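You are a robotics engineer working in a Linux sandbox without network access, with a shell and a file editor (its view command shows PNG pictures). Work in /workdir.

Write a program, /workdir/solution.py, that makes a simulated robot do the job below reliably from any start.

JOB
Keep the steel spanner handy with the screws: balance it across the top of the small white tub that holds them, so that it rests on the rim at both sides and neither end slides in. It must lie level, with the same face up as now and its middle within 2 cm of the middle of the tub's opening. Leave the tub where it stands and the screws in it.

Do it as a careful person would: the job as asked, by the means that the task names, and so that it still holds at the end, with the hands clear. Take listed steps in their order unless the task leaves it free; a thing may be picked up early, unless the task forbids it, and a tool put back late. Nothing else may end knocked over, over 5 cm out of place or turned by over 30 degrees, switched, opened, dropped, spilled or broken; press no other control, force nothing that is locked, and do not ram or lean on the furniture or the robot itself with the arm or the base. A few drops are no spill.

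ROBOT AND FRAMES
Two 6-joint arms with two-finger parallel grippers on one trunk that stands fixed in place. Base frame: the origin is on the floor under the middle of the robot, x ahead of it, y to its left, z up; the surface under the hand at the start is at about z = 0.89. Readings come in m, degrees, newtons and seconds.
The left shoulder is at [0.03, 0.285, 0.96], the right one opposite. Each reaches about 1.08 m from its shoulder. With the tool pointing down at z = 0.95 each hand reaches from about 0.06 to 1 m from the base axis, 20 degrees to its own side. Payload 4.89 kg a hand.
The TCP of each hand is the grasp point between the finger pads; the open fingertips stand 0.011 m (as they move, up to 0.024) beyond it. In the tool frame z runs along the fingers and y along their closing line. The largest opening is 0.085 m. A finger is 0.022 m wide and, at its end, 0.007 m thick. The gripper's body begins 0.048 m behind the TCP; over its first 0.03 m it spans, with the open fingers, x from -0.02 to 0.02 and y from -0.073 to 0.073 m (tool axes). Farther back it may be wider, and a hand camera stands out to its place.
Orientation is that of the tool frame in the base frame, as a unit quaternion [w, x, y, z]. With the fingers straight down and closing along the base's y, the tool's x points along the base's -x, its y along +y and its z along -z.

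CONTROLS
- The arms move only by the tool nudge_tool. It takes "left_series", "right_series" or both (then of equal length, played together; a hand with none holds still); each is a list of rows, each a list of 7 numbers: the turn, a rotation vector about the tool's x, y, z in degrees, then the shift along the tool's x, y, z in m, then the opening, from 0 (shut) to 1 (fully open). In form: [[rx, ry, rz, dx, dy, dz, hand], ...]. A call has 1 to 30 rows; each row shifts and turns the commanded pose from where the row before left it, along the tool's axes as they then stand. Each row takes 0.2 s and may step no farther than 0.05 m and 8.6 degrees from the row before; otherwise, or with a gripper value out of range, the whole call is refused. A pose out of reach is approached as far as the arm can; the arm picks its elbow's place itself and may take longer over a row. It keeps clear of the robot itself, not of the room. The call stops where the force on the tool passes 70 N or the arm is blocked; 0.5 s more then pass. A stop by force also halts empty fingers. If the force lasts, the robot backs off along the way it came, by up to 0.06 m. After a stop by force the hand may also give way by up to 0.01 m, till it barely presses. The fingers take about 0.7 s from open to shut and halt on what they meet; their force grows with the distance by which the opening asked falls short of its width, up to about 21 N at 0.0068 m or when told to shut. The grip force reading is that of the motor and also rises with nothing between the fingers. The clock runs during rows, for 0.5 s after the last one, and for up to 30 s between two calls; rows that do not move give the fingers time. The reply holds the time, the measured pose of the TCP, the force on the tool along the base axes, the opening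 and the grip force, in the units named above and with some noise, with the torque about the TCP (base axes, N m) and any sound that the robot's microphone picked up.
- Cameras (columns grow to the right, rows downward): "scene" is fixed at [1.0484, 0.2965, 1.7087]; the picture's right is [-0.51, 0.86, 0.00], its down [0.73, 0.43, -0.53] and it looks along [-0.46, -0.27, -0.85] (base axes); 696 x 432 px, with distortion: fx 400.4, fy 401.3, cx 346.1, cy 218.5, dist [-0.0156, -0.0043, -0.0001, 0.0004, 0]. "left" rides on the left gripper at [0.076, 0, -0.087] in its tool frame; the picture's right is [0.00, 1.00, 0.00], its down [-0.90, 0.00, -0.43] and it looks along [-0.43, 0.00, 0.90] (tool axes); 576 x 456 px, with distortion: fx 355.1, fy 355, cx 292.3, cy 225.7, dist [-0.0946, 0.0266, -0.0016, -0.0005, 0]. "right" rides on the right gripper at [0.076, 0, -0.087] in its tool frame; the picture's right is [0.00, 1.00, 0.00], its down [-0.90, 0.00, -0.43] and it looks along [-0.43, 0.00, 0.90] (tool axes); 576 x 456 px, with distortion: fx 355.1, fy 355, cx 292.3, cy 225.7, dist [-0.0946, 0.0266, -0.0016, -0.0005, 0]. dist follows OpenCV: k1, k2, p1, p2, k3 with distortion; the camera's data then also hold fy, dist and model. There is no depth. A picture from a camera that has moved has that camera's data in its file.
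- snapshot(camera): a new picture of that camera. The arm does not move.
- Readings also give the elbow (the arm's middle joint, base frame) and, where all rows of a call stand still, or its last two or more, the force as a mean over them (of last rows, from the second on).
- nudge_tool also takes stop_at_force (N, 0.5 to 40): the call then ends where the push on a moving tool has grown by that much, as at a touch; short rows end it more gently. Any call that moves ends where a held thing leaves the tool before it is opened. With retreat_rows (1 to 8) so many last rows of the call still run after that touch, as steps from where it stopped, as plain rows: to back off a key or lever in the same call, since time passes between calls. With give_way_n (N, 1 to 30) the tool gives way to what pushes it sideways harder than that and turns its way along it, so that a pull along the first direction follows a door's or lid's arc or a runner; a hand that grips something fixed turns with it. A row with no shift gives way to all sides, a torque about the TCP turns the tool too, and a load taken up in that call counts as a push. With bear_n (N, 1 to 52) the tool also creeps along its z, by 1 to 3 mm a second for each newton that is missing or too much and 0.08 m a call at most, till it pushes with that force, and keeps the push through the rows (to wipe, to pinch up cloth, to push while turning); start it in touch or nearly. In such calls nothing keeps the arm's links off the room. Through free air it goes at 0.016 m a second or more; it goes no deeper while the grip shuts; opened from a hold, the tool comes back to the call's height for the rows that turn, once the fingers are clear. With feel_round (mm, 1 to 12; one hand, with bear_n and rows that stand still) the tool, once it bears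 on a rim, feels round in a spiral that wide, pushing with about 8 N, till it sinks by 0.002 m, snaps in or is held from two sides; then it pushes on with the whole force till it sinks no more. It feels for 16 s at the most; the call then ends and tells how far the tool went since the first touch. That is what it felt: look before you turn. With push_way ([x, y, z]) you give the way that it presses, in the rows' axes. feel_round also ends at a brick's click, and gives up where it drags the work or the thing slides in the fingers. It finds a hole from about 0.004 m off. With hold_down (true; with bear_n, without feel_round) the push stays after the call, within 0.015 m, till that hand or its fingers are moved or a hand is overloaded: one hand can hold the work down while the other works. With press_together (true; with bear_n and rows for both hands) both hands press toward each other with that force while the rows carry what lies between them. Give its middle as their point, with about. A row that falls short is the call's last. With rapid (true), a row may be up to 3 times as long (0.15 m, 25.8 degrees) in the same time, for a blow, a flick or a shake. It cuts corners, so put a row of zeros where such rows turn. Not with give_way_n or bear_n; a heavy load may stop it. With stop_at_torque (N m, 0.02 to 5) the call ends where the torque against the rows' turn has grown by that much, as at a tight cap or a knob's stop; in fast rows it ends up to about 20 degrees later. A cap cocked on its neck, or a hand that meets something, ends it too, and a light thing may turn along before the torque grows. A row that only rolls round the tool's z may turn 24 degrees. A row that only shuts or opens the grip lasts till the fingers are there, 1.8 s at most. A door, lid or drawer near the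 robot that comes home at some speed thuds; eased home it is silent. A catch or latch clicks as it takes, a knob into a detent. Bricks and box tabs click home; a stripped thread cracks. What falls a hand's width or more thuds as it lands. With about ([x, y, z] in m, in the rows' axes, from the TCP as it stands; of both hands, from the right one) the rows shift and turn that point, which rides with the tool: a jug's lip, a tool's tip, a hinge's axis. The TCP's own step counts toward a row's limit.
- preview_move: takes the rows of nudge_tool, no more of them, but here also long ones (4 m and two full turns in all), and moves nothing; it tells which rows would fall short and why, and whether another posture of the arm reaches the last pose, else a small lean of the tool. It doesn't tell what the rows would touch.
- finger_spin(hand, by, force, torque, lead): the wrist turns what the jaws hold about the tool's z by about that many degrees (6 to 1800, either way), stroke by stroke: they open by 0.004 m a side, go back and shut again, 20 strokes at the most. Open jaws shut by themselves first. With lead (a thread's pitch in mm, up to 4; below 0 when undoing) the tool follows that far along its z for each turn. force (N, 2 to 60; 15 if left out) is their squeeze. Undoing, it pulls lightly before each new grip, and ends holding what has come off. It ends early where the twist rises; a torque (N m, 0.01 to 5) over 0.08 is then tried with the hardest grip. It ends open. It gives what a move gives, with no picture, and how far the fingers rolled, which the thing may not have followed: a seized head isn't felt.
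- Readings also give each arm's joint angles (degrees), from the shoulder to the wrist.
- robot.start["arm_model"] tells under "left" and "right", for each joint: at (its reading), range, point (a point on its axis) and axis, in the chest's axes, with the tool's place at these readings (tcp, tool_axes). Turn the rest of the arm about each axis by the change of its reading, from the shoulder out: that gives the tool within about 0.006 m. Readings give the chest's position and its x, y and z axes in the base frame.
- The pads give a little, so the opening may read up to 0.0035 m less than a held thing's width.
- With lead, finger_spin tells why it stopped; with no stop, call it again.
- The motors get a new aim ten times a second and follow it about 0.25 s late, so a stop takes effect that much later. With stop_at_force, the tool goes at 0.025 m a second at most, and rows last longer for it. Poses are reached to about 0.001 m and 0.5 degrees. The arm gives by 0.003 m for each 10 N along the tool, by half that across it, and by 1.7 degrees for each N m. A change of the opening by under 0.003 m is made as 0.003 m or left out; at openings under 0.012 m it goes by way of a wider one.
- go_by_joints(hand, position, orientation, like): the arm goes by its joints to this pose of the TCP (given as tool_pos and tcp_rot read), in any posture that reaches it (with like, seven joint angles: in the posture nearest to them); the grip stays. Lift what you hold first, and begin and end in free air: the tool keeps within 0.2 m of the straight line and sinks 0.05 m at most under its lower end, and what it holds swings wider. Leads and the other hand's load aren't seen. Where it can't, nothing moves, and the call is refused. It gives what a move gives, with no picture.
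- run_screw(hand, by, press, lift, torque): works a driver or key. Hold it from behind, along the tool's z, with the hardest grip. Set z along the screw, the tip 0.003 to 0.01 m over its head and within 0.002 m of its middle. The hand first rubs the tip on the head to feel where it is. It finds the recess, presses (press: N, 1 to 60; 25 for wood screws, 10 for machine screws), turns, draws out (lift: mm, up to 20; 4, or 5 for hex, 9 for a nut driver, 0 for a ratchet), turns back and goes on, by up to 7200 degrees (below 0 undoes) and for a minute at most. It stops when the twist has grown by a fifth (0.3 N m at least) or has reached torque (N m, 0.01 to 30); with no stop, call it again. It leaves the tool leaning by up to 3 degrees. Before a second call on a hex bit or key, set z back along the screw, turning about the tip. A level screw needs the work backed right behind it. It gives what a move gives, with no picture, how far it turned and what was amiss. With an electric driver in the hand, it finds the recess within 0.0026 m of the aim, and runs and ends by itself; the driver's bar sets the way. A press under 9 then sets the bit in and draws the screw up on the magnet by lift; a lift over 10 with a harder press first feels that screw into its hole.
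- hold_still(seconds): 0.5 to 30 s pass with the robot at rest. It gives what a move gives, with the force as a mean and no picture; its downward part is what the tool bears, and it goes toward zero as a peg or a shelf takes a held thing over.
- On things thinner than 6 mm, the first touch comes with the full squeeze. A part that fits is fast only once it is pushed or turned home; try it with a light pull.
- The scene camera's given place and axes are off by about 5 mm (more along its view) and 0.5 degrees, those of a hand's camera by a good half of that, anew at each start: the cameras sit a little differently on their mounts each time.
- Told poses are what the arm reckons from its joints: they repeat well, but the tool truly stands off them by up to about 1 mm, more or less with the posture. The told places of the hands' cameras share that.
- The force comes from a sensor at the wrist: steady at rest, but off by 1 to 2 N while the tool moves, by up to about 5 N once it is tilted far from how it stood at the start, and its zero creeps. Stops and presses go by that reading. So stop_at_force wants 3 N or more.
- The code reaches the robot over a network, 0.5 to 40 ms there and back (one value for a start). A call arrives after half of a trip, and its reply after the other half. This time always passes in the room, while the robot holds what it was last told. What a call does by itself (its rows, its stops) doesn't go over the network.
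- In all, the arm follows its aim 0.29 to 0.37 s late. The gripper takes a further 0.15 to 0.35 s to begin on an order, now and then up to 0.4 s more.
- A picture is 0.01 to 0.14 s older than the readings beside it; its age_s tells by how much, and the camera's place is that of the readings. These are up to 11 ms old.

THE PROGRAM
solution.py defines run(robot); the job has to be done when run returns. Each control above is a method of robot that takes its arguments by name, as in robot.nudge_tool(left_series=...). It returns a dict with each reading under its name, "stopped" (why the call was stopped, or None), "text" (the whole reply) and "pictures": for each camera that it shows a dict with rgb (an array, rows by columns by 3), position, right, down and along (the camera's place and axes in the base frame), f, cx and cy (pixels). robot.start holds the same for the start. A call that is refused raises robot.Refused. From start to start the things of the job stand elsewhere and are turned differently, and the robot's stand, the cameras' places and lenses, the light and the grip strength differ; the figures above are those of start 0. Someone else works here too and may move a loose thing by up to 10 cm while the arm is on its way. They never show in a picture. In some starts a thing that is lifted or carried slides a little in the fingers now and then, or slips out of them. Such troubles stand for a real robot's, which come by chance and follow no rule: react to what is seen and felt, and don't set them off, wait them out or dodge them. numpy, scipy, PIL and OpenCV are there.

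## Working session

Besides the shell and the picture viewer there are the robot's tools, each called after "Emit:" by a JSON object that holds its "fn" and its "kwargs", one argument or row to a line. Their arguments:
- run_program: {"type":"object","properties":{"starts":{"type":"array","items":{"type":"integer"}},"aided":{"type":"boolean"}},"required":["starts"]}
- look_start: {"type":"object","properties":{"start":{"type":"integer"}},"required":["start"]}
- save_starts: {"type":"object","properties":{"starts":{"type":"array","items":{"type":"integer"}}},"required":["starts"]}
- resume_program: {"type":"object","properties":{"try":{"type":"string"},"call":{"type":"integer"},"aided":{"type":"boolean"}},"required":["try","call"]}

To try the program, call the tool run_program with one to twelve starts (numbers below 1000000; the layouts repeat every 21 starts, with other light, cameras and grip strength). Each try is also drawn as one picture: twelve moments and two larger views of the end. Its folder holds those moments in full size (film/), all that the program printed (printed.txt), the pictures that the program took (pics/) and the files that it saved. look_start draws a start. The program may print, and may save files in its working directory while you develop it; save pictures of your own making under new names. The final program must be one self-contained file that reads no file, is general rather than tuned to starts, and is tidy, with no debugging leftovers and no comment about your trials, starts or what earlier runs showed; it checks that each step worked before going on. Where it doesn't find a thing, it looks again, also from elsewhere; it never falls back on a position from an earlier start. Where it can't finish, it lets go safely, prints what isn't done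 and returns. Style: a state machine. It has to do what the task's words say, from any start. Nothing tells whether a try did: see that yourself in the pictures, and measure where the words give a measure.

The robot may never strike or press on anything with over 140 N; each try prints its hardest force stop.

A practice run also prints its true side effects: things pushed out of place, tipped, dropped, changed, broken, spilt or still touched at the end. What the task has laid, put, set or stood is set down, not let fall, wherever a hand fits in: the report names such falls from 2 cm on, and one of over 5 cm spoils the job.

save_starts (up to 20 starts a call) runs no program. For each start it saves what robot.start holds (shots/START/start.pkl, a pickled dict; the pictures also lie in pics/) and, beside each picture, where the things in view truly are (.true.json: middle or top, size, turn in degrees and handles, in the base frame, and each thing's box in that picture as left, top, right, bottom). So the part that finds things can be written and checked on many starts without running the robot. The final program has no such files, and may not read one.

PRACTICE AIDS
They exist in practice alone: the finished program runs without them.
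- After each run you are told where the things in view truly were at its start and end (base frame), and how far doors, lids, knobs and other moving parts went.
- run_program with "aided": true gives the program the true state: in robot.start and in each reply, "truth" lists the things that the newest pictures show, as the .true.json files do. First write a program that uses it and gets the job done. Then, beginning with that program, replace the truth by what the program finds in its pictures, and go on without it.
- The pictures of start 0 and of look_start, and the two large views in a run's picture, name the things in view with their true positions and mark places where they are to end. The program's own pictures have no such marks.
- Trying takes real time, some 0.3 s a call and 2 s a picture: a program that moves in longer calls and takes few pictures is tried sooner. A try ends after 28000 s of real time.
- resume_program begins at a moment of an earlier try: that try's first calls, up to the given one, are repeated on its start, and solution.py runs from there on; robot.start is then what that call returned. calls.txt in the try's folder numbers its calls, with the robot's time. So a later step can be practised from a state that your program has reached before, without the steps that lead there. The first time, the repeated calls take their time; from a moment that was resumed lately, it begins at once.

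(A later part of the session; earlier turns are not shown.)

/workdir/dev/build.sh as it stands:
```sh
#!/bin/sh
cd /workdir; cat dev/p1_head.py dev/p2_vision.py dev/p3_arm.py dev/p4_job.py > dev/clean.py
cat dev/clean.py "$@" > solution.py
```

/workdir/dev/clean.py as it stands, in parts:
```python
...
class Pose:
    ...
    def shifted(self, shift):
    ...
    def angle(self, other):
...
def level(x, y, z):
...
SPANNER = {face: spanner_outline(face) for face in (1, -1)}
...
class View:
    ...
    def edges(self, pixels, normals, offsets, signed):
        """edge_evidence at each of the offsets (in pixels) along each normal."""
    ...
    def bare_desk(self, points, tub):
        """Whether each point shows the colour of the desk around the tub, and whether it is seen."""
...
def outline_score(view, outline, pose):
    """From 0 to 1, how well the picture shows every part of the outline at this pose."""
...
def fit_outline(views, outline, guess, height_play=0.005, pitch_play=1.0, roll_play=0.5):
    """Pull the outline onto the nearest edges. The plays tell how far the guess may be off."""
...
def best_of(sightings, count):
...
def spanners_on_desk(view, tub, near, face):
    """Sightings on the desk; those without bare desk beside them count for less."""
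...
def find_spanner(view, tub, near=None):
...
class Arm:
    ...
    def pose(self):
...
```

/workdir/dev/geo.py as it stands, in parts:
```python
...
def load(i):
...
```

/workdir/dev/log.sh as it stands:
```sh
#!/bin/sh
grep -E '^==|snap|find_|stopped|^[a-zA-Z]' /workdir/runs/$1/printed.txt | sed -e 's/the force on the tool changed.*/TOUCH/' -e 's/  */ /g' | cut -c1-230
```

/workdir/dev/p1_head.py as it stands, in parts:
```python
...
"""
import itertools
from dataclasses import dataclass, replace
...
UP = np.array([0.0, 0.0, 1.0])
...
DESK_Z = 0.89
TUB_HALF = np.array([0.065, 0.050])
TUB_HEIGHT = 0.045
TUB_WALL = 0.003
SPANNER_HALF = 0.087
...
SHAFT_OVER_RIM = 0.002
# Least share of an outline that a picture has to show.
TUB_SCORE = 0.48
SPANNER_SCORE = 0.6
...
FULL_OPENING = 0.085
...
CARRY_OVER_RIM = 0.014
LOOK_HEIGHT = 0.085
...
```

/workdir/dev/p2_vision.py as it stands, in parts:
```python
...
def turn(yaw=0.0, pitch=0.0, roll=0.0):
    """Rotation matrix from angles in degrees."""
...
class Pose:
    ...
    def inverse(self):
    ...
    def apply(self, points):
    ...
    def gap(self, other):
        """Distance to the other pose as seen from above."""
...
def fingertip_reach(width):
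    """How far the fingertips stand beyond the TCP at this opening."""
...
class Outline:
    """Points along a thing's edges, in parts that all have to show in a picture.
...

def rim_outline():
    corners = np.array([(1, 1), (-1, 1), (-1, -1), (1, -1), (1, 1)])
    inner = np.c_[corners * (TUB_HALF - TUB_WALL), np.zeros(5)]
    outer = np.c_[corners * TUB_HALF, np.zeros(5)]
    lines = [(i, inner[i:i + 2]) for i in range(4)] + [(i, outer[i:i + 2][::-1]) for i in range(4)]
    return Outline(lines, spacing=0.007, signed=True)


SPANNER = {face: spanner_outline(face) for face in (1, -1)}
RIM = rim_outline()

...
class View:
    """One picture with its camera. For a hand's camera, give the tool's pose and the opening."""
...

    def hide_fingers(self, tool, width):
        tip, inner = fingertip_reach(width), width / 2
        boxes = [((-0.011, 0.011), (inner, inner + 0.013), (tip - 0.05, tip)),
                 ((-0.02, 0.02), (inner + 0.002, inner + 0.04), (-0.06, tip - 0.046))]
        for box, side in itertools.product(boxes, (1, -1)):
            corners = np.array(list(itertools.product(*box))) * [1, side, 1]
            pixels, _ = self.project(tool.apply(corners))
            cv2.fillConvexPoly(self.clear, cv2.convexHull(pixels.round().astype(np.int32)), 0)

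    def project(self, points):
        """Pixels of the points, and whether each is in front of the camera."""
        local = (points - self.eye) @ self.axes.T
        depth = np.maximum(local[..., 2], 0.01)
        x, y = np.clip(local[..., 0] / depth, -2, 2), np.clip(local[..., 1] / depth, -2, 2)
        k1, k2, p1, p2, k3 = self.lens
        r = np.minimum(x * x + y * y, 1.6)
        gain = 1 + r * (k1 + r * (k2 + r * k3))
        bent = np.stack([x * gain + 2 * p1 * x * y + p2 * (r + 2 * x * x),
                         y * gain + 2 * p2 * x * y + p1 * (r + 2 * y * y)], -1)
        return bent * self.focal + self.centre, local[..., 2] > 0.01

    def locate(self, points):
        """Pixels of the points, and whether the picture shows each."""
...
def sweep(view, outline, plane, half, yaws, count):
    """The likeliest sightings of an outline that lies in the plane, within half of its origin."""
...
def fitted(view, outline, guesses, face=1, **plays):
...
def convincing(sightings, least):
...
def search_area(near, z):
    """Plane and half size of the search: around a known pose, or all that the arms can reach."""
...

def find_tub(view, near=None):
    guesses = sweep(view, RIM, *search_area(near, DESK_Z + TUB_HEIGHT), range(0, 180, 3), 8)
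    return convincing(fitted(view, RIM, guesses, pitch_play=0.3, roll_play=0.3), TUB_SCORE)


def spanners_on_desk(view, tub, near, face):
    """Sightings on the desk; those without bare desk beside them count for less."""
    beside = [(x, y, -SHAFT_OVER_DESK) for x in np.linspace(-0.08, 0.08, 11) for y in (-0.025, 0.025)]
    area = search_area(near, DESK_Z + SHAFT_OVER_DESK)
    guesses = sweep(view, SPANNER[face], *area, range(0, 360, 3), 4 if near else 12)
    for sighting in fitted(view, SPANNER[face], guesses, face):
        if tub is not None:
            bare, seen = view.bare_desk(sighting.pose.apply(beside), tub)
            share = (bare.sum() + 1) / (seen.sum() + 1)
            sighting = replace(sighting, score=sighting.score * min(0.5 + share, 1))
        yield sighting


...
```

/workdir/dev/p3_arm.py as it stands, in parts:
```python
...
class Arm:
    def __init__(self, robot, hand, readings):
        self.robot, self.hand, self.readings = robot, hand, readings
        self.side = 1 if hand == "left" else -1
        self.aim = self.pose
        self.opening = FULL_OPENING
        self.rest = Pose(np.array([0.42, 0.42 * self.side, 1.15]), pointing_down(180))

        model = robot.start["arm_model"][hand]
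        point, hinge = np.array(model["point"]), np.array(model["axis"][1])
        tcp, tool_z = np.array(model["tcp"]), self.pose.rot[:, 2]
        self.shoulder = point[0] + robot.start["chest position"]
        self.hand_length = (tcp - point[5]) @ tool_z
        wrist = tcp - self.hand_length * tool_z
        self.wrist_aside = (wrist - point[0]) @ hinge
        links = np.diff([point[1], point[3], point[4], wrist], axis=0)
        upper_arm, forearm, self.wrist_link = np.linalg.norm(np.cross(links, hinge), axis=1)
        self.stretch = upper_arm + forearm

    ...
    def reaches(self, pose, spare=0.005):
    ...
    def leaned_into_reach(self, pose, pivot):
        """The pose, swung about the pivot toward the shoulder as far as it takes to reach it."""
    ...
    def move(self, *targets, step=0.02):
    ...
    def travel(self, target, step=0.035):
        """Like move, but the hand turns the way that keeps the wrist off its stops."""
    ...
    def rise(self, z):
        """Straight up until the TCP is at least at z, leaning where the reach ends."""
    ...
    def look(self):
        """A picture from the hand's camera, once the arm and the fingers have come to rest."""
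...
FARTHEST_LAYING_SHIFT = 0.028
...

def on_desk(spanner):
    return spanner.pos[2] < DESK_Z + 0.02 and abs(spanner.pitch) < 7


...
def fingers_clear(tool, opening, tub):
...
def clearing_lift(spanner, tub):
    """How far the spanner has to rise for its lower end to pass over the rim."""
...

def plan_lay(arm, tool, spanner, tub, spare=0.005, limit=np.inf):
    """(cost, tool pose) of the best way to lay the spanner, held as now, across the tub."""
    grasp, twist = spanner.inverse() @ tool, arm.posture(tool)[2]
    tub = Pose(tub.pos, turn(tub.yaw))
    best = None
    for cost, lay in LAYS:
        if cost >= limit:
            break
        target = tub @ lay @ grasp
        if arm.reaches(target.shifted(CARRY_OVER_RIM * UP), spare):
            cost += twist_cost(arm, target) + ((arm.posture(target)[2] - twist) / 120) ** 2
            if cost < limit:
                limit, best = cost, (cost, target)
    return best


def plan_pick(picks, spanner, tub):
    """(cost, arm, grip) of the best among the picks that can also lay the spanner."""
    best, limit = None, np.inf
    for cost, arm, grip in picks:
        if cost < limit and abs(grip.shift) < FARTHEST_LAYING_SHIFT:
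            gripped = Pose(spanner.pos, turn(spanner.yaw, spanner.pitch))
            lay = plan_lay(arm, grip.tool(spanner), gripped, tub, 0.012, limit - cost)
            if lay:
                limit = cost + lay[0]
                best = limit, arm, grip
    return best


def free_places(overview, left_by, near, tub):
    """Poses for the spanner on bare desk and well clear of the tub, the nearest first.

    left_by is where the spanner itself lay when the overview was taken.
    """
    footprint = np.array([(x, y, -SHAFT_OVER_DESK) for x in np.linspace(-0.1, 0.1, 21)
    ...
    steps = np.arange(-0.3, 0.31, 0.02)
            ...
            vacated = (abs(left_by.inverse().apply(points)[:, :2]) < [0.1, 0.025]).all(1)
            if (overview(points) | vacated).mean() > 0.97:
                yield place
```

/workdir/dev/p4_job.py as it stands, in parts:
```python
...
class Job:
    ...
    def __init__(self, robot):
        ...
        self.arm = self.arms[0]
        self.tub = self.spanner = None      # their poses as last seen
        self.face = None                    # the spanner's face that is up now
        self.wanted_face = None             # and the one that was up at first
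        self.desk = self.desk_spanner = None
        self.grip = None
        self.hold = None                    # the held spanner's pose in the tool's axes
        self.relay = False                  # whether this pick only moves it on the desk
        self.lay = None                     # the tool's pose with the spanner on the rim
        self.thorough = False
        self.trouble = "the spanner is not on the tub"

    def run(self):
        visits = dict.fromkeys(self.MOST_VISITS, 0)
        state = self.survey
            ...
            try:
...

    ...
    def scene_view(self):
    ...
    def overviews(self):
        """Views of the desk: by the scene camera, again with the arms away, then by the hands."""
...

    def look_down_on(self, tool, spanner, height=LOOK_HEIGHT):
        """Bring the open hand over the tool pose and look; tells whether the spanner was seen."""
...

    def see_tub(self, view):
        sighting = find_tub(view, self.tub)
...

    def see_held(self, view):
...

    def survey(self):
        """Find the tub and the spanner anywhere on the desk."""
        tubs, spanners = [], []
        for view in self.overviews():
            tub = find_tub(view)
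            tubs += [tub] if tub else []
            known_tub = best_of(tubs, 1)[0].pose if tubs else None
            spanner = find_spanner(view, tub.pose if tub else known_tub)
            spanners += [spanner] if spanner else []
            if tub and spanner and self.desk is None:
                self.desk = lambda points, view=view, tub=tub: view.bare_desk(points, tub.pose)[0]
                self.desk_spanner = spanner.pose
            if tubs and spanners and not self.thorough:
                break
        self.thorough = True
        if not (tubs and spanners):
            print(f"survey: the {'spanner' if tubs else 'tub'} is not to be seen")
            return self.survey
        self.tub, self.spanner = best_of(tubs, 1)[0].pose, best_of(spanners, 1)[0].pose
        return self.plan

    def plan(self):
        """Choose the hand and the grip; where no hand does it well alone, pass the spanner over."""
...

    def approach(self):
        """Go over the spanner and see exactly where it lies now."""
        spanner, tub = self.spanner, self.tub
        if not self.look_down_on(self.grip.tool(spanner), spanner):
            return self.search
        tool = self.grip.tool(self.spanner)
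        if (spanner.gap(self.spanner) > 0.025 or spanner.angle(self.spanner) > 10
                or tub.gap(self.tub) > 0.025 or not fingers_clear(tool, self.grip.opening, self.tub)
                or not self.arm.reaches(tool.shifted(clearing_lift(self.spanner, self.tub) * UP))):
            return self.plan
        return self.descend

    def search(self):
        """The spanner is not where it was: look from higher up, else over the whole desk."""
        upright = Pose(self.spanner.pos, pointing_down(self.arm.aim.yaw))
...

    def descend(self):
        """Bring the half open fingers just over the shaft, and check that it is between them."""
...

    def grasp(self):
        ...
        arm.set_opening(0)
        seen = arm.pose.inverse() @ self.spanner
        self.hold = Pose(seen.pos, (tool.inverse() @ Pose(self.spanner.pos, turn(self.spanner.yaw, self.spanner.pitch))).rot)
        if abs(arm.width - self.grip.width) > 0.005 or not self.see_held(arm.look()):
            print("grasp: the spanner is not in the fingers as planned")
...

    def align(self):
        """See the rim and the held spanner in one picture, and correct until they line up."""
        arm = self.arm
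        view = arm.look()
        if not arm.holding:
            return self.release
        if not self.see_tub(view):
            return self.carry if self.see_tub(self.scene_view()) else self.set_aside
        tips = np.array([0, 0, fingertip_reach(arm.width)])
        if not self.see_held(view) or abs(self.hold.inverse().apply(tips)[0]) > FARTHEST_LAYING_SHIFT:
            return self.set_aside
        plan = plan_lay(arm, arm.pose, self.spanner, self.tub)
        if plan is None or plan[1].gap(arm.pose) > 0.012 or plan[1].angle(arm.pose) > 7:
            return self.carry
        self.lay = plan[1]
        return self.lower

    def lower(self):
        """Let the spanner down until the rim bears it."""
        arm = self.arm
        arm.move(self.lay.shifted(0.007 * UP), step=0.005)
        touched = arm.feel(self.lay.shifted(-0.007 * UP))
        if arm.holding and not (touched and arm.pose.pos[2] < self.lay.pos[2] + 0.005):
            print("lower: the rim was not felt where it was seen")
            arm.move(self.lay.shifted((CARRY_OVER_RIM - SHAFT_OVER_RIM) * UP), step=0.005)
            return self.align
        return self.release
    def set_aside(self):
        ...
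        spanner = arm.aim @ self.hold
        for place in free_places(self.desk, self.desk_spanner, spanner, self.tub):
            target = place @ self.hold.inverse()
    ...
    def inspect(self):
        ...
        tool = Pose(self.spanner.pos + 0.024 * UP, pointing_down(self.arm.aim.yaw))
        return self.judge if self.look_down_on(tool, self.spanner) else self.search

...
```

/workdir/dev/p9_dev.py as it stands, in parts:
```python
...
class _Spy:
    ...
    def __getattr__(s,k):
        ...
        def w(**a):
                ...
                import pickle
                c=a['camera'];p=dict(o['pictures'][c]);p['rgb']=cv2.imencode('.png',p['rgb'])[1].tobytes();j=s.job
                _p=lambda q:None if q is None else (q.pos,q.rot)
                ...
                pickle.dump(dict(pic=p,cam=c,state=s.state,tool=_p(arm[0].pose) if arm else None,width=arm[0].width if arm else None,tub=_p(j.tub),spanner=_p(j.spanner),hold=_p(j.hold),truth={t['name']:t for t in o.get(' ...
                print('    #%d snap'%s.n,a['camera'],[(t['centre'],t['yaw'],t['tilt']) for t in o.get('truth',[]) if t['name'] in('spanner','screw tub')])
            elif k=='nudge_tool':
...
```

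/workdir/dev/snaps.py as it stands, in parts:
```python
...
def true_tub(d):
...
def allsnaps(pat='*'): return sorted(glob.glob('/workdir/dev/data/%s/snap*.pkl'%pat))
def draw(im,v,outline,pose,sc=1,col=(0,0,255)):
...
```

View /workdir/dev/r.png

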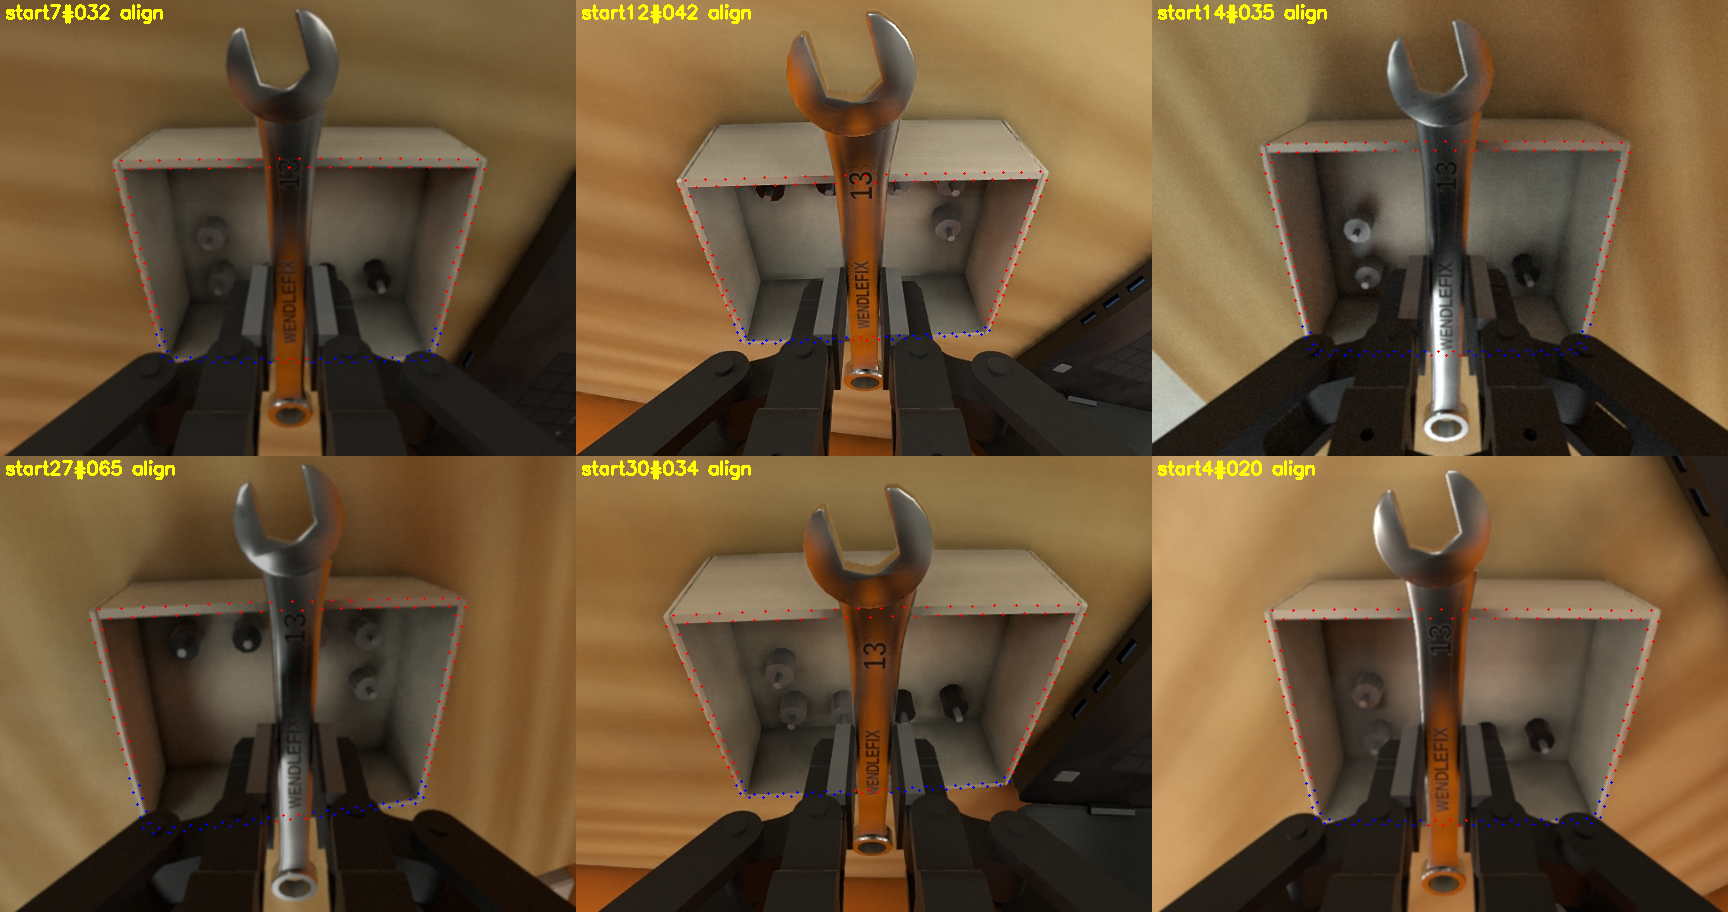

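```bash
cd /workdir; python - <<'EOF'
import re
p='dev/p2_vision.py';s=open(p).read()
old=s[s.index('def rim_outline():'):s.index('SPANNER = {face')]
new='''def tub_outline(eye):
    """The rim's inner edge, and the tub's outer contour as seen from the eye (in the tub's axes)."""
    corners = np.array([(1, 1), (-1, 1), (-1, -1), (1, -1), (1, 1)])
    lines = []
    for side in range(4):
        ends = corners[side:side + 2]
        wall_shows = ends.mean(0) @ eye[:2] > abs(ends.mean(0)) @ TUB_HALF
        lines += [(side, np.c_[ends * (TUB_HALF - TUB_WALL), np.zeros(2)]),
                  (side, np.c_[ends[::-1] * TUB_HALF, np.full(2, -TUB_HEIGHT * wall_shows)])]
    return Outline(lines, spacing=0.007, signed=True)


'''
s=s.replace(old,new).replace('RIM = rim_outline()','RIM = tub_outline(eye=UP)')
old=s[s.index('    def hide_fingers'):s.index('    def project')]
new='''    def hide(self, pose, box):
        """Mark what a box (its ranges along the pose's axes) covers as not seen."""
        pixels, _ = self.project(pose.apply(list(itertools.product(*box))))
        cv2.fillConvexPoly(self.clear, cv2.convexHull(pixels.round().astype(np.int32)), 0)

    def hide_fingers(self, tool, width):
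        tip = fingertip_reach(width)
        for side in (1, -1):
            finger, link = side * (width / 2 + np.array([(0, 0.013), (0.002, 0.04)]))
            self.hide(tool, [(-0.011, 0.011), finger, (tip - 0.05, tip)])
            self.hide(tool, [(-0.02, 0.02), link, (-0.06, tip - 0.046)])

    def behind(self, spanner):
        """This view without the strip that the spanner covers."""
        view = copy.copy(self)
        view.clear = self.clear.copy()
        view.hide(spanner, [(-SPANNER_HALF, SPANNER_HALF), (-0.01, 0.01), (-0.003, 0.003)])
        return view

'''
s=s.replace(old,new)
old=s[s.index('def find_tub'):s.index('def spanners_on_desk')]
new='''def find_tub(view, near=None):
    guesses = sweep(view, RIM, *search_area(near, DESK_Z + TUB_HEIGHT), range(0, 180, 3), 8)
    sightings = []
    for guess in guesses:
        outline = tub_outline(guess.pose.inverse().apply(view.eye))
        sightings += fitted(view, outline, [guess], pitch_play=0.3, roll_play=0.3)
    return convincing(sightings, TUB_SCORE)


'''
s=s.replace(old,new)
open(p,'w').write(s)
p='dev/p1_head.py';s=open(p).read();s=s.replace('import itertools','import copy\nimport itertools');open(p,'w').write(s)
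EOF
dev/build.sh dev/p9_dev.py
cat > dev/t2.py <<'EOF'
from snaps import *
import geo,time
def cands(v,near,mode):
    g=S.sweep(v,S.RIM,*S.search_area(near,0.935),range(0,180,3),8)
    out=[]
    for x in g:
        o=S.tub_outline(x.pose.inverse().apply(v.eye)) if mode else S.RIM
        out+=S.fitted(v,o,[x],pitch_play=.3,roll_play=.3)
    return out
def rep(name,v,near,tt,tol):
    line=name
    for mode in (0,1):
        c=cands(v,near,mode)
        ok=lambda s:s.pose.gap(tt)<tol and abs((s.pose.yaw-tt.yaw+90)%180-90)<3
        t=[s for s in c if ok(s)];f=[s for s in c if not ok(s)]
        b=max(t,key=lambda s:s.score) if t else None
        fb=max(f,key=lambda s:s.score) if f else None
        line+=' | true %s false %s'%('%.2f %s'%(b.score,np.round(1000*(b.pose.pos-tt.pos)).astype(int)) if b else '----', '%.2f@%d'%(fb.score,1000*fb.pose.gap(tt)) if fb else '')
    print(line,flush=True)
if sys.argv[1]=='scene':
  for i in range(40):
    s,t=geo.load(i);t=t['screw tub'];tt=S.Pose(np.array([*t['centre'][:2],.935]),S.turn(t['yaw']))
    rep('%d'%i,S.View(s['pictures']['scene']),None,tt,.02)
else:
  for f in allsnaps():
    d=load(f);tt=true_tub(d)
    if tt is None or d['tub'] is None or ('start7' in f and f[-7:-4]>'037'): continue
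    v=view(d)
    if d['state']=='align': v=v.behind(d['spanner'] if d['tool'] is None else d['tool']@d['hold']) if d['tool'] is not None else v
    rep(d['name']+' '+d['state']+' %.2f'%v.locate(tt.apply(S.RIM.points))[1].mean(),v,d['tub'],tt,.008)
EOF
cd dev; (python t2.py scene > o1.txt &  python t2.py hand > o2.txt; wait); cat o1.txt; grep -v ' 0.00 |' o2.txt
```

```text
0 | true 0.90 [ 5 -2 -1] false 0.37@32 | true 0.88 [ 5 -3 -2] false 0.37@31
1 | true 0.76 [ 3 -8  0] false 0.40@19 | true 0.74 [ 2 -9  0] false 0.30@16
2 | true 0.92 [-3 -6  2] false 0.35@21 | true 0.90 [-3 -7  1] false 0.33@29
3 | true 0.88 [ 6  2 -1] false 0.37@35 | true 0.87 [ 5  1 -3] false 0.37@35
4 | true 0.64 [-6 -6 -1] false 0.40@34 | true 0.70 [-7 -3 -3] false 0.30@28
5 | true 0.74 [ 9 -5  0] false 0.43@35 | true 0.82 [ 9 -4 -1] false 0.34@37
6 | true 0.87 [-3 -2 -1] false 0.40@33 | true 0.88 [-3 -4 -3] false 0.15@31
7 | true 0.90 [-2 -5  1] false 0.35@13 | true 0.86 [-3 -7  0] false 0.35@12
8 | true 0.61 [-4 -9 -2] false 0.32@28 | true 0.73 [-5 -8 -2] false 0.30@555
9 | true 0.73 [-2  2  0] false 0.42@33 | true 0.76 [-2  4 -1] false 0.40@28
10 | true 0.92 [-6  1 -2] false 0.49@23 | true 0.89 [-8  0 -4] false 0.37@30
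11 | true 0.93 [4 3 0] false 0.42@27 | true 0.91 [4 2 0] false 0.38@29
12 | true 0.78 [-8 -7  1] false 0.42@26 | true 0.76 [-8 -8  0] false 0.34@11
13 | true 0.86 [-3  4 -1] false 0.34@25 | true 0.86 [-4  6 -3] false 0.38@24
14 | true 0.64 [ -2 -10   2] false 0.34@27 | true 0.72 [ -3 -10   2] false 0.35@45
15 | true 0.89 [-8 -5 -1] false 0.44@26 | true 0.91 [-8 -5 -1] false 0.31@35
16 | true 0.89 [ 8 -4  0] false 0.32@388 | true 0.89 [ 7 -5 -2] false 0.32@388
17 | true 0.87 [ -6 -10  -4] false 0.37@33 | true 0.85 [ -6 -11  -4] false 0.31@126
18 | true 0.88 [ -6 -10   2] false 0.31@23 | true 0.87 [ -6 -10   2] false 0.30@23
19 | true 0.54 [-5  8  2] false 0.34@26 | true 0.67 [-6  9  2] false 0.24@469
20 | true 0.86 [2 0 5] false 0.34@227 | true 0.83 [ 2 -1  3] false 0.35@31
21 | true 0.83 [-12  -6   1] false 0.26@25 | true 0.80 [-13  -7   0] false 0.17@217
22 | true 0.74 [-2  4  1] false 0.48@21 | true 0.84 [-2  4  1] false 0.36@30
23 | true 0.76 [ 3 -2  3] false 0.34@24 | true 0.88 [ 3 -2  4] false 0.31@34
24 | true 0.94 [ 1 -6  3] false 0.44@24 | true 0.91 [ 2 -8  1] false 0.41@30
25 | true 0.86 [ 6 -7 -1] false 0.32@28 | true 0.85 [ 6 -8 -2] false 0.33@28
26 | true 0.90 [ 4 -4  4] false 0.44@22 | true 0.88 [ 4 -3  5] false 0.32@31
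27 | true 0.64 [-2  7  2] false 0.40@33 | true 0.77 [-3  7  1] false 0.19@374
28 | true 0.68 [-1 -5 -1] false 0.48@34 | true 0.80 [-2 -3 -3] false 0.37@24
29 | true 0.86 [  5 -11  -1] false 0.36@26 | true 0.81 [  4 -11  -1] false 0.36@26
30 | true 0.50 [ 2 -1  0] false 0.30@649 | true 0.70 [2 0 0] false 0.31@649
31 | true 0.77 [  1 -10  -2] false 0.44@29 | true 0.72 [ 0 -7 -5] false 0.35@33
32 | true 0.87 [-4 -6 -1] false 0.48@30 | true 0.92 [-4 -4 -3] false 0.46@33
33 | true 0.78 [-4 -2  1] false 0.37@31 | true 0.69 [-5 -5  0] false 0.36@20
34 | true 0.85 [-1  3 -1] false 0.46@27 | true 0.79 [-1  1 -2] false 0.46@20
35 | true 0.75 [  3 -10  -2] false 0.51@22 | true 0.85 [  3 -10  -2] false 0.39@43
36 | true 0.77 [-13  -7   0] false 0.39@20 | true 0.77 [-13  -2  -5] false 0.26@45
37 | true 0.76 [-3 -8  0] false 0.51@32 | true 0.82 [-3 -7 -1] false 0.37@28
38 | true 0.91 [-5 -4  4] false 0.41@32 | true 0.88 [-5 -5  3] false 0.32@41
39 | true 0.62 [6 9 4] false 0.37@19 | true 0.73 [6 8 4] false 0.27@510
start12#042 align 0.61 | true 0.54 [ 2 -1  1] false 0.34@18 | true 0.64 [ 2 -1  1] false 0.38@22
start12#045 align 0.70 | true 0.68 [ 2 -1  1] false 0.36@15 | true 0.78 [ 2 -1  1] false 0.35@50
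start12#048 align 0.69 | true 0.65 [ 2 -1  1] false 0.34@46 | true 0.75 [ 2 -1  1] false 0.37@22
start12#051 align 0.70 | true 0.68 [ 2 -1  1] false 0.36@50 | true 0.78 [ 2 -1  1] false 0.37@50
start12#059 inspect 1.00 | true 0.73 [ 2 -1  2] false 0.30@17 | true 0.81 [ 1 -1  2] false 0.32@23
start14#005 approach 0.19 | true 0.19 [-1  3  1] false 0.31@127 | true 0.26 [ 2  1 -3] false 0.31@127
start14#014 inspect 0.27 | true 0.27 [-1  3  1] false 0.32@27 | true 0.33 [ 3  1 -4] false 0.35@21
start14#032 align 0.64 | true 0.78 [ 2  2 -2] false 0.41@37 | true 0.83 [ 2  2 -2] false 0.42@19
start14#035 align 0.56 | true 0.66 [ 1  2 -2] false 0.43@18 | true 0.67 [ 1  2 -2] false 0.45@18
start14#043 inspect 1.00 | true 0.85 [ 2  2 -1] false 0.31@60 | true 0.85 [ 2  2 -1] false 0.31@60
start19#046 align 0.60 | true 0.58 [ 2 -3 -1] false 0.37@42 | true 0.68 [ 2 -3 -1] false 0.41@18
start19#049 align 0.60 | true 0.55 [ 2 -3 -1] false 0.34@40 | true 0.65 [ 2 -3 -1] false 0.41@19
start19#057 inspect 1.00 | true 0.70 [ 2 -4 -1] false 0.28@20 | true 0.82 [ 2 -4 -1] false 0.31@64
start27#005 approach 0.05 | true ---- false 0.14@25 | true ---- false 0.12@115
start27#024 inspect 0.27 | true 0.29 [1 1 1] false 0.29@20 | true 0.31 [2 1 0] false 0.31@20
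start27#027 approach 0.08 | true ---- false 0.15@41 | true 0.14 [ 3 -3  1] false 0.15@107
start27#047 inspect 0.97 | true 0.79 [0 1 3] false 0.41@20 | true 0.86 [0 1 3] false 0.43@21
start27#050 approach 0.32 | true 0.34 [1 0 1] false 0.34@20 | true 0.36 [ 2 -1  1] false 0.36@19
start27#055 descend 0.10 | true ---- false 0.28@90 | true ---- false 0.26@90
start27#061 grasp 0.02 | true ---- false 0.22@95 | true ---- false 0.24@92
start27#065 align 0.57 | true 0.65 [0 0 3] false 0.42@14 | true 0.67 [0 0 3] false 0.51@10
start27#073 inspect 1.00 | true 0.84 [0 1 3] false 0.33@58 | true 0.83 [0 0 3] false 0.28@58
start30#034 align 0.66 | true 0.56 [0 2 3] false 0.38@28 | true 0.65 [0 2 3] false 0.38@29
start30#042 inspect 1.00 | true 0.73 [0 2 3] false 0.37@15 | true 0.82 [0 2 3] false 0.29@47
start4#020 align 0.56 | true 0.63 [-1 -1  4] false 0.34@22 | true 0.67 [-1 -1  4] false 0.35@22
start4#028 inspect 1.00 | true 0.82 [-1 -1  4] false 0.27@70 | true 0.84 [-1 -2  4] false 0.27@72
start7#032 align 0.56 | true 0.56 [-1 -1  3] false 0.30@21 | true 0.66 [-1 -1  2] false 0.39@20
start7#033 align 1.00 | true 0.63 [-2 -5  2] false 0.33@33 | true 0.61 [-3 -7  1] false 0.31@50
start7#036 align 0.56 | true 0.56 [-1 -1  2] false 0.31@21 | true 0.66 [-1 -1  2] false 0.38@21
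start7#037 align 1.00 | true 0.62 [-2 -5  2] false 0.35@19 | true 0.59 [-3 -7  0] false 0.30@50
start8#020 align 0.59 | true 0.63 [ 1 -3 -3] false 0.39@19 | true 0.68 [ 1 -3 -3] false 0.43@20
start8#028 inspect 1.00 | true 0.81 [ 0 -3 -3] false 0.25@56 | true 0.85 [ 0 -3 -3] false 0.26@56
```

```bash
cd /workdir; ls runs/004_start12 runs/004_start12/pics; dev/log.sh 004_start12 | head -30; cat runs/004_start12/pics/0*right.json | head -60
```

```text
runs/004_start12:
calls.txt
film.png
printed.txt
solution.py
== survey left 
 #1 snap scene [([0.869, -0.151, 0.894], 90.0, 1), ([0.889, 0.068, 0.912], -65.0, 0)]
 find_tub [0.8813 0.0614 0.9360] y114.9 p0.0 r0.0 s=0.79 face 1
 find_spanner [0.8594 -0.1629 0.8940] y89.6 p0.3 r-0.0 s=0.76 face 1
== plan left 
== approach right Grip(facing=0, lean=16, shift=0) 
 #5 snap right [([0.869, -0.151, 0.894], 90.0, 1), ([0.889, 0.068, 0.912], -65.0, 0)]
 find_tub None
 find_spanner [0.8682 -0.1516 0.8945] y89.2 p0.2 r0.0 s=0.86 face 1
== descend right 
 #10 snap right [([0.823, -0.09, 0.894], 91.0, 1), ([0.889, 0.068, 0.912], -65.0, 0)]
 find_spanner_at None
== inspect right 
 #14 snap right [([0.823, -0.09, 0.894], 91.0, 1), ([0.889, 0.068, 0.912], -65.0, 0)]
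 find_tub None
 find_spanner None
== search right 
 #17 snap right [([0.823, -0.09, 0.894], 91.0, 1), ([0.889, 0.068, 0.912], -65.0, 0)]
 find_tub None
 find_spanner None
== survey right 
 #18 snap scene [([0.823, -0.09, 0.894], 91.0, 1), ([0.889, 0.068, 0.912], -65.0, 0)]
 find_tub [0.8814 0.0615 0.9360] y114.8 p0.0 r0.0 s=0.75 face 1
 find_spanner [0.8137 -0.1014 0.8938] y89.8 p0.1 r-0.0 s=0.74 face 1
 #20 snap scene [([0.823, -0.09, 0.894], 91.0, 1), ([0.889, 0.068, 0.912], -65.0, 0)]
 find_tub [0.8814 0.0614 0.9359] y114.8 p0.0 r0.0 s=0.74 face 1
 find_spanner [0.8135 -0.1011 0.8938] y89.9 p0.1 r-0.0 s=0.78 face 1
 #23 snap left [([0.823, -0.09, 0.894], 91.0, 1), ([0.889, 0.068, 0.912], -65.0, 0)]
 find_tub [0.8866 0.0693 0.9315] y114.6 p-0.1 r0.0 s=0.59 face 1
 find_spanner Nonels: cannot access 'runs/004_start12/pics': No such file or directory
cat: 'runs/004_start12/pics/0*right.json': No such file or directory
```

```bash
cd /workdir; head -30 runs/004_start12/calls.txt | cut -c1-160; cat > solution.py <<'EOF'
import pickle
def run(robot):
    print({k:(v if k not in('pictures','text','truth') else '...') for k,v in robot.start.items()})
    r=robot.snapshot(camera='right')
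    pickle.dump((robot.start,r),open('state.pkl','wb'))
EOF
```

```text
1 0.0 s snapshot
2 4.4 s nudge_tool
3 7.5 s nudge_tool
4 8.4 s nudge_tool
5 8.5 s snapshot
6 10.6 s nudge_tool
7 11.8 s nudge_tool
8 14.2 s nudge_tool
9 15.2 s nudge_tool
10 15.2 s snapshot
11 16.8 s nudge_tool
12 17.8 s nudge_tool
13 18.8 s nudge_tool
14 18.8 s snapshot
15 27.9 s nudge_tool
16 28.9 s nudge_tool
17 28.9 s snapshot
18 36.5 s snapshot
19 42.2 s nudge_tool
20 42.2 s snapshot
21 46.6 s nudge_tool
22 47.6 s nudge_tool
23 47.6 s snapshot
24 58.3 s nudge_tool
25 59.4 s nudge_tool
26 59.4 s snapshot
27 63.0 s nudge_tool
28 64.0 s nudge_tool
29 64.0 s snapshot
30 69.7 s nudge_tool
```

Emit:
{"fn": "resume_program", "kwargs": {
  "try": "004_start12",
  "call": 16,
  "aided": true
}}

```text
start 12: the program ran to its end; ended at 29 s after 1 calls; force stops 0; side effects: spanner lies in screw tub, not on its rim; picture: runs/006_start12/film.png
truly, at the start (base frame, m): spanner middle [0.869, -0.151, 0.894], turned 90.0 degrees; screw tub middle [0.889, 0.068, 0.912], turned -65.0 degrees; thumbscrew middle [0.849, 0.093, 0.902], turned -67.0 degrees; thumbscrew middle [0.859, 0.07, 0.902], turned -67.0 degrees; thumbscrew middle [0.87, 0.043, 0.902], turned -66.0 degrees; laptop middle [0.87, 0.45, 0.899], turned -93.0 degrees; thumbscrew middle [0.884, 0.02, 0.902], turned -65.0 degrees; first pine bench laptop power button middle [0.956, 0.27, 0.909], slid to -0.0 (shut 0.0, open 0.002)
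truly, at the end (base frame, m): spanner middle [0.823, -0.09, 0.894], turned 91.0 degrees; screw tub middle [0.889, 0.068, 0.912], turned -65.0 degrees; thumbscrew middle [0.884, 0.02, 0.902], turned -65.0 degrees; thumbscrew middle [0.87, 0.043, 0.902], turned -66.0 degrees; thumbscrew middle [0.859, 0.07, 0.902], turned -67.0 degrees; thumbscrew middle [0.849, 0.093, 0.902], turned -67.0 degrees
truly, parts that move: first pine bench laptop power button slides from 0 (shut) to 2 (open) mm: -0 at the start, -0 to -0 on the way, -0 at the end
{'stopped': None, 'text': '...', 'time': 28.9, 'left_tool_pos': [0.4197, 0.4195, 1.1496], 'left_tcp_rot': [0.0, 0.0, 1.0, 0.0], 'left_ft_force': [-0.1, 0.0, 0.4], 'left_mean force': [-0.31, 0.07, 0.44], 'left_moment': [-0.01, -0.01, 0.0], 'left_grip_width': 0.0853, 'left_gripper_force': 0.1, 'left_joint angles': [-21.8, -21.6, 0.0, 106.3, 84.6, 90.0, -21.8], 'left_elbow': [-0.0831, 0.3549, 1.3549], 'right_tool_pos': [0.8551, -0.1444, 1.0941], 'right_tcp_rot': [0.016, 0.712, 0.702, 0.031], 'right_ft_force': [0.2, -0.8, 0.2], 'right_mean force': [0.03, -0.68, 0.08], 'right_moment': [0.1, 0.04, 0.02], 'right_grip_width': 0.0853, 'right_gripper_force': 0.0, 'right_joint angles': [9.8, 52.8, 0.0, 20.7, 77.4, 89.5, 100.7], 'right_elbow': [0.3918, -0.355, 1.2171], "right joints allow a turn about the tool's z of": [70.0, -270.0], 'chest position': [-0.0002, 0.0002, 0.96], 'chest axes': [[1.0, 0.0, 0.0], [0.0, 1.0, 0.0], [0.0, 0.0, 1.0]], 'truth': '...', 'pictures': '...', 'arm_model': {'left': {'at': [5.65, 1.87, 0.0, 95.23, 97.11, 89.96, 5.66], 'range': [[-170.0, 170.0], [-95.0, 112.0], [0.0, 0.0], [2.0, 164.0], [-66.0, 273.0], [-170.0, 170.0], [-175.0, 175.0]], 'point': [[0.06, 0.42, 0.0], [0.0464, 0.2827, 0.0], [0.0464, 0.2827, 0.0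], [0.0731, 0.4117, 0.4248], [0.4602, 0.3733, 0.3763], [0.4477, 0.247, 0.3763], [0.5472, 0.237, 0.2763]], 'axis': [[0.0, 0.0, -1.0], [0.0985, 0.9951, 0.0], [0.0, 0.0, 0.0], [0.0985, 0.9951, 0.0], [-0.0985, -0.9951, 0.0], [0.9951, -0.0985, 0.0001], [-0.0001, 0.0006, 1.0]], 'slides': [False, False, False, False, False, False, False], 'tcp': [0.5472, 0.237, 0.1343], 'tool_axes': [[-1.0, 0.0, -0.0001], [0.0, 1.0, -0.0006], [0.0001, -0.0006, -1.0]]}, 'right': {'at': [5.47, 2.5, 0.0, 95.29, 97.81, 90.0, 5.48], 'range': [[-170.0, 170.0], [-95.0, 112.0], [0.0, 0.0], [2.0, 164.0], [-66.0, 273.0], [-170.0, 170.0], [-175.0, 175.0]], 'point': [[0.06, -0.42, 0.0], [0.0468, -0.2826, 0.0], [0.0468, -0.2826, 0.0], [0.0778, -0.4113, 0.4246], [0.4644, -0.3742, 0.3715], [0.4523, -0.2478, 0.3715], [0.5519, -0.2383, 0.2715]], 'axis': [[0.0, 0.0, 1.0], [-0.0953, 0.9954, 0.0], [0.0, 0.0, 0.0], [-0.0953, 0.9954, 0.0], [0.0953, -0.9954, 0.0], [-0.9954, -0.0953, -0.0004], [0.0004, 0.0001, -1.0]], 'slides': [False, False, False, False, False, False, False], 'tcp': [0.552, -0.2383, 0.1295], 'tool_axes': [[-1.0, 0.0002, -0.0004], [0.0002, 1.0, 0.0001], [0.0004, 0.0001, -1.0]]}}}
```

```bash
cd /workdir/dev; cp ../runs/006_start12/state.pkl data/state12.pkl; cat > t3.py <<'EOF'
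from snaps import *
from scipy.spatial.transform import Rotation
st,r=pickle.load(open('data/state12.pkl','rb'))
w,x,y,z=st['right_tcp_rot'];tool=S.Pose(np.array(st['right_tool_pos']),Rotation.from_quat([x,y,z,w]).as_matrix())
v=S.View(r['pictures']['right'],tool,.085)
tub=S.Pose(np.array([.8813,.0614,.936]),S.turn(114.9));near=S.Pose(np.array([.8682,-.1516,.894]),S.turn(89))
im=np.ascontiguousarray(r['pictures']['right']['rgb'][...,::-1]);im=cv2.resize(im,None,fx=2,fy=2)
for face in(1,-1):
  for s in S.spanners_on_desk(v,tub,near,face): print(face,s.pose.pos,s.pose.yaw,s.score,S.outline_score(v,S.SPANNER[face],s.pose))
t=S.fit_outline([v],S.SPANNER[1],S.Pose(np.array([.823,-.09,.894]),S.turn(91)));print(t.pos,S.outline_score(v,S.SPANNER[1],t))
draw(im,v,S.SPANNER[1],t,2)
cv2.imwrite('r.png',im)
EOF
python t3.py
```

```text
1 [ 0.82193275 -0.09338502  0.89444972] -90.69154673752573 0.5256884804765611 0.5256884804765611
1 [ 0.95663215 -0.29089378  0.89393111] -175.3459863526082 0.42745067385158936 0.42745067385158936
1 [ 0.94220416 -0.29140899  0.89395983] -176.39872332576496 0.40229482685640344 0.40229482685640344
1 [ 0.92972349 -0.29215787  0.89301085] -1.9606851423461764 0.40118769406767896 0.40118769406767896
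-1 [ 0.82355379 -0.0935121   0.89400693] -89.30603711134626 0.5512705749150293 0.5512705749150293
-1 [ 0.82325441 -0.07876916  0.89404389] -87.03484545173737 0.4391764767823041 0.4391764767823041
-1 [ 0.82106018 -0.04245946  0.89410312] -87.6195124 0.41674754467671987 0.41674754467671987
-1 [ 0.93064509 -0.292039    0.89313966] -1.8874677155686448 0.37895674686667885 0.37895674686667885
[ 0.82195542 -0.08982103  0.89348267] 0.6898250921972734
```

View /workdir/dev/r.png

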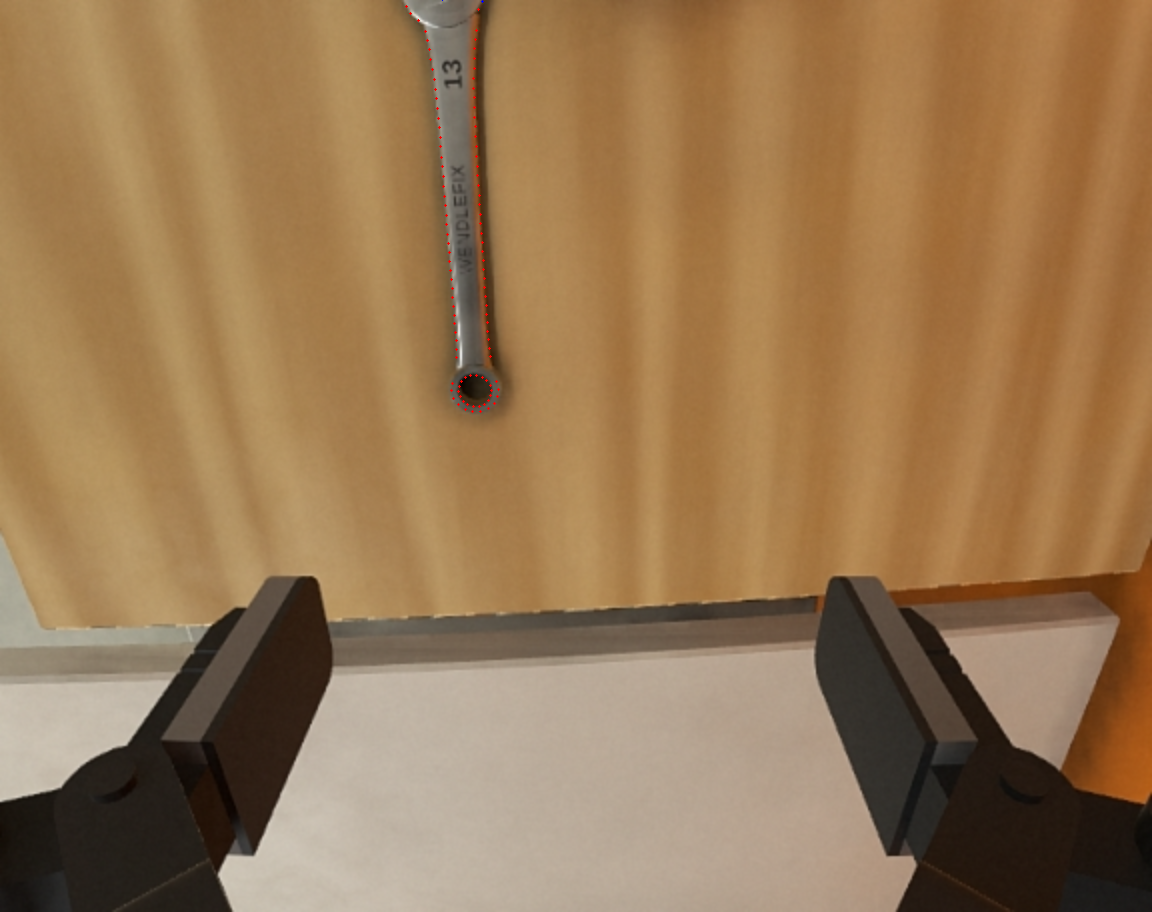

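```bash
cd /workdir; python - <<'EOF'
p='dev/p1_head.py';s=open(p).read();s=s.replace('TUB_SCORE = 0.48','TUB_SCORE = 0.52');open(p,'w').write(s)

p='dev/p3_arm.py';s=open(p).read()
old=s[s.index('        tcp, tool_z = np.array'):s.index('        self.wrist_aside =')]
new='''        tcp, tool_z = np.array(model["tcp"]), np.array(model["axis"][6])
        self.shoulder = point[0] + robot.start["chest position"]
        self.hand_length = abs((tcp - point[5]) @ tool_z)
        wrist = tcp - ((tcp - point[5]) @ tool_z) * tool_z
'''
s=s.replace(old,new)
s=s.replace('if (overview(points) | vacated).mean() > 0.97:','if (overview.bare_desk(points, tub)[0] | vacated).mean() > 0.97:')
s=s.replace('''def on_desk(spanner):
''','''def unrolled(spanner):
    """The spanner's pose as the fingers will set it, which close on both of its edges."""
    return Pose(spanner.pos, turn(spanner.yaw, spanner.pitch))


def on_desk(spanner):
''')
s=s.replace('''            gripped = Pose(spanner.pos, turn(spanner.yaw, spanner.pitch))
            lay = plan_lay(arm, grip.tool(spanner), gripped, tub, 0.012, limit - cost)''','''            lay = plan_lay(arm, grip.tool(spanner), unrolled(spanner), tub, 0.012, limit - cost)''')
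open(p,'w').write(s)

p='dev/p4_job.py';s=open(p).read()
def sub(a,b,new):
    global s
    i=s.index(a);j=s.index(b,i);s=s[:i]+new+s[j:]
sub('        self.tub = self.spanner = None','    def run(self)','''        self.tub = self.spanner = None      # their poses as last seen
        self.tub_seen = False               # whether the last look from above showed the tub
        self.face = None                    # the spanner's face that is up now
        self.wanted_face = None             # and the one that was up at first
        self.overview = None                # a view of the desk, to find free places in
        self.first_place = None             # where the spanner lay in that view
        self.grip = None
        self.relay = False                  # whether this pick only moves it on the desk
        self.hold = None                    # the held spanner's pose in the tool's axes
        self.lay = None                     # the tool's pose with the spanner on the rim
        self.trouble = None

''')
sub('    def look_down_on','    def see_tub','''    def look_down_on(self, tool):
        """Bring the open hand over the tool pose and look; tells whether the spanner was seen."""
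        arm = self.arm
        arm.rise(DESK_Z + TUB_HEIGHT + 0.05)
        arm.opening = FULL_OPENING
        arm.travel(arm.leaned_into_reach(tool @ level(0.012, 0, -LOOK_HEIGHT), self.spanner.pos))
        view = arm.look()
        self.tub_seen = self.see_tub(view)
        sighting = find_spanner(view, self.tub, self.spanner)
        if sighting:
            self.spanner, self.face = sighting.pose, sighting.face
        return sighting is not None

''')
sub('    def survey','    def plan','''    def survey(self):
        """Find the tub and the spanner anywhere on the desk.

        A sighting at the very place where the spanner was just missed has to stand up to all views.
        """
        tubs, spanners = [], []
        for view in self.overviews():
            tubs += filter(None, [find_tub(view)])
            if tubs:
                self.overview = self.overview or view
                self.tub = best_of(tubs, 1)[0].pose
            spanners += filter(None, [find_spanner(view, self.tub)])
            found = best_of(spanners, 1)[0].pose if spanners else None
            if tubs and found and (self.spanner is None or self.spanner.gap(found) > 0.025):
                break
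        if not (tubs and found):
            print(f"survey: the {'spanner' if tubs else 'tub'} is not to be seen")
            return self.survey
        self.spanner, self.first_place = found, self.first_place or found
        return self.plan

''')
sub('    def approach','    def descend','''    def approach(self):
        """Go over the spanner and see exactly where it lies now."""
        spanner, tub = self.spanner, self.tub
        if not self.look_down_on(self.grip.tool(spanner)):
            return self.survey
        tool = self.grip.tool(self.spanner)
        if (spanner.gap(self.spanner) > 0.025 or spanner.angle(self.spanner) > 10
                or tub.gap(self.tub) > 0.025 or not fingers_clear(tool, self.grip.opening, self.tub)
                or not self.arm.reaches(tool.shifted(clearing_lift(self.spanner, self.tub) * UP))):
            return self.plan
        self.wanted_face = self.wanted_face or self.face
        return self.descend

''')
sub('        seen = arm.pose.inverse() @ self.spanner','        if abs(arm.width','''        self.hold = arm.pose.inverse() @ unrolled(self.spanner)
''')
sub('    def align','    def lower','''    def align(self):
        """See the rim and the held spanner in one picture, and correct until they line up."""
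        arm = self.arm
        view = arm.look()
        if not arm.holding:
            return self.release
        tips = np.array([0, 0, fingertip_reach(arm.width)])
        if not self.see_held(view) or abs(self.hold.inverse().apply(tips)[0]) > FARTHEST_LAYING_SHIFT:
            return self.set_aside
        if not self.see_tub(view.behind(self.spanner)):
            sighting = find_tub(self.scene_view())
            if sighting is None:
                return self.set_aside
            if sighting.pose.gap(self.tub) > 0.02:
                self.tub = sighting.pose
        plan = plan_lay(arm, arm.pose, self.spanner, self.tub)
        if plan is None or plan[1].gap(arm.pose) > 0.02 or plan[1].angle(arm.pose) > 13:
            return self.carry
        self.lay = plan[1]
        return self.lower

''')
s=s.replace('''        arm.move(self.lay.shifted(0.007 * UP), step=0.005)
''','''        above = self.lay.shifted((CARRY_OVER_RIM - SHAFT_OVER_RIM) * UP)
        arm.move(above, self.lay.shifted(0.007 * UP), step=0.005)
''').replace('''            arm.move(self.lay.shifted((CARRY_OVER_RIM - SHAFT_OVER_RIM) * UP), step=0.005)
''','''            arm.move(above, step=0.005)
''')
s=s.replace('free_places(self.desk, self.desk_spanner,','free_places(self.overview, self.first_place,')
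s=s.replace('return self.judge if self.look_down_on(tool, self.spanner) else self.search','return self.judge if self.look_down_on(tool) else self.survey')
open(p,'w').write(s)
EOF
dev/build.sh dev/p9_dev.py; python -c "import solution"; cat > dev/t4.py <<'EOF'
from snaps import *
for f in allsnaps():
    d=load(f)
    if d['state'] not in('approach','inspect'): continue
    v=view(d);r=S.find_spanner(v,d['tub'],d['spanner'])
    sc=[S.fitted(v,S.SPANNER[fc],[r],fc)[0].score for fc in(1,-1)]
    print(d['name'],d['state'],np.round(sc,2),flush=True)
EOF
cd dev; python t4.py
```

```text
start12#005 approach [0.88 0.57]
start12#024 inspect [0.89 0.69]
start12#027 approach [0.86 0.59]
start12#059 inspect [0.76 0.42]
start14#005 approach [0.84 0.62]
start14#014 inspect [0.85 0.6 ]
start14#017 approach [0.83 0.59]
start14#043 inspect [0.79 0.51]
start19#005 approach [0.88 0.63]
start19#026 inspect [0.89 0.62]
start19#031 approach [0.85 0.6 ]
start19#057 inspect [0.73 0.46]
start27#005 approach [0.8  0.56]
start27#024 inspect [0.75 0.62]
start27#027 approach [0.82 0.6 ]
start27#047 inspect [0.77 0.59]
start27#050 approach [0.8  0.61]
start27#073 inspect [0.72 0.48]
start30#005 approach [0.82 0.61]
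start30#014 inspect [0.78 0.56]
start30#019 approach [0.84 0.54]
start30#042 inspect [0.79 0.45]
start4#005 approach [0.81 0.59]
start4#028 inspect [0.76 0.49]
start7#005 approach [0.84 0.6 ]
start7#014 inspect [0.78 0.55]
start7#017 approach [0.76 0.59]
start8#005 approach [0.91 0.63]
start8#028 inspect [0.77 0.48]
```

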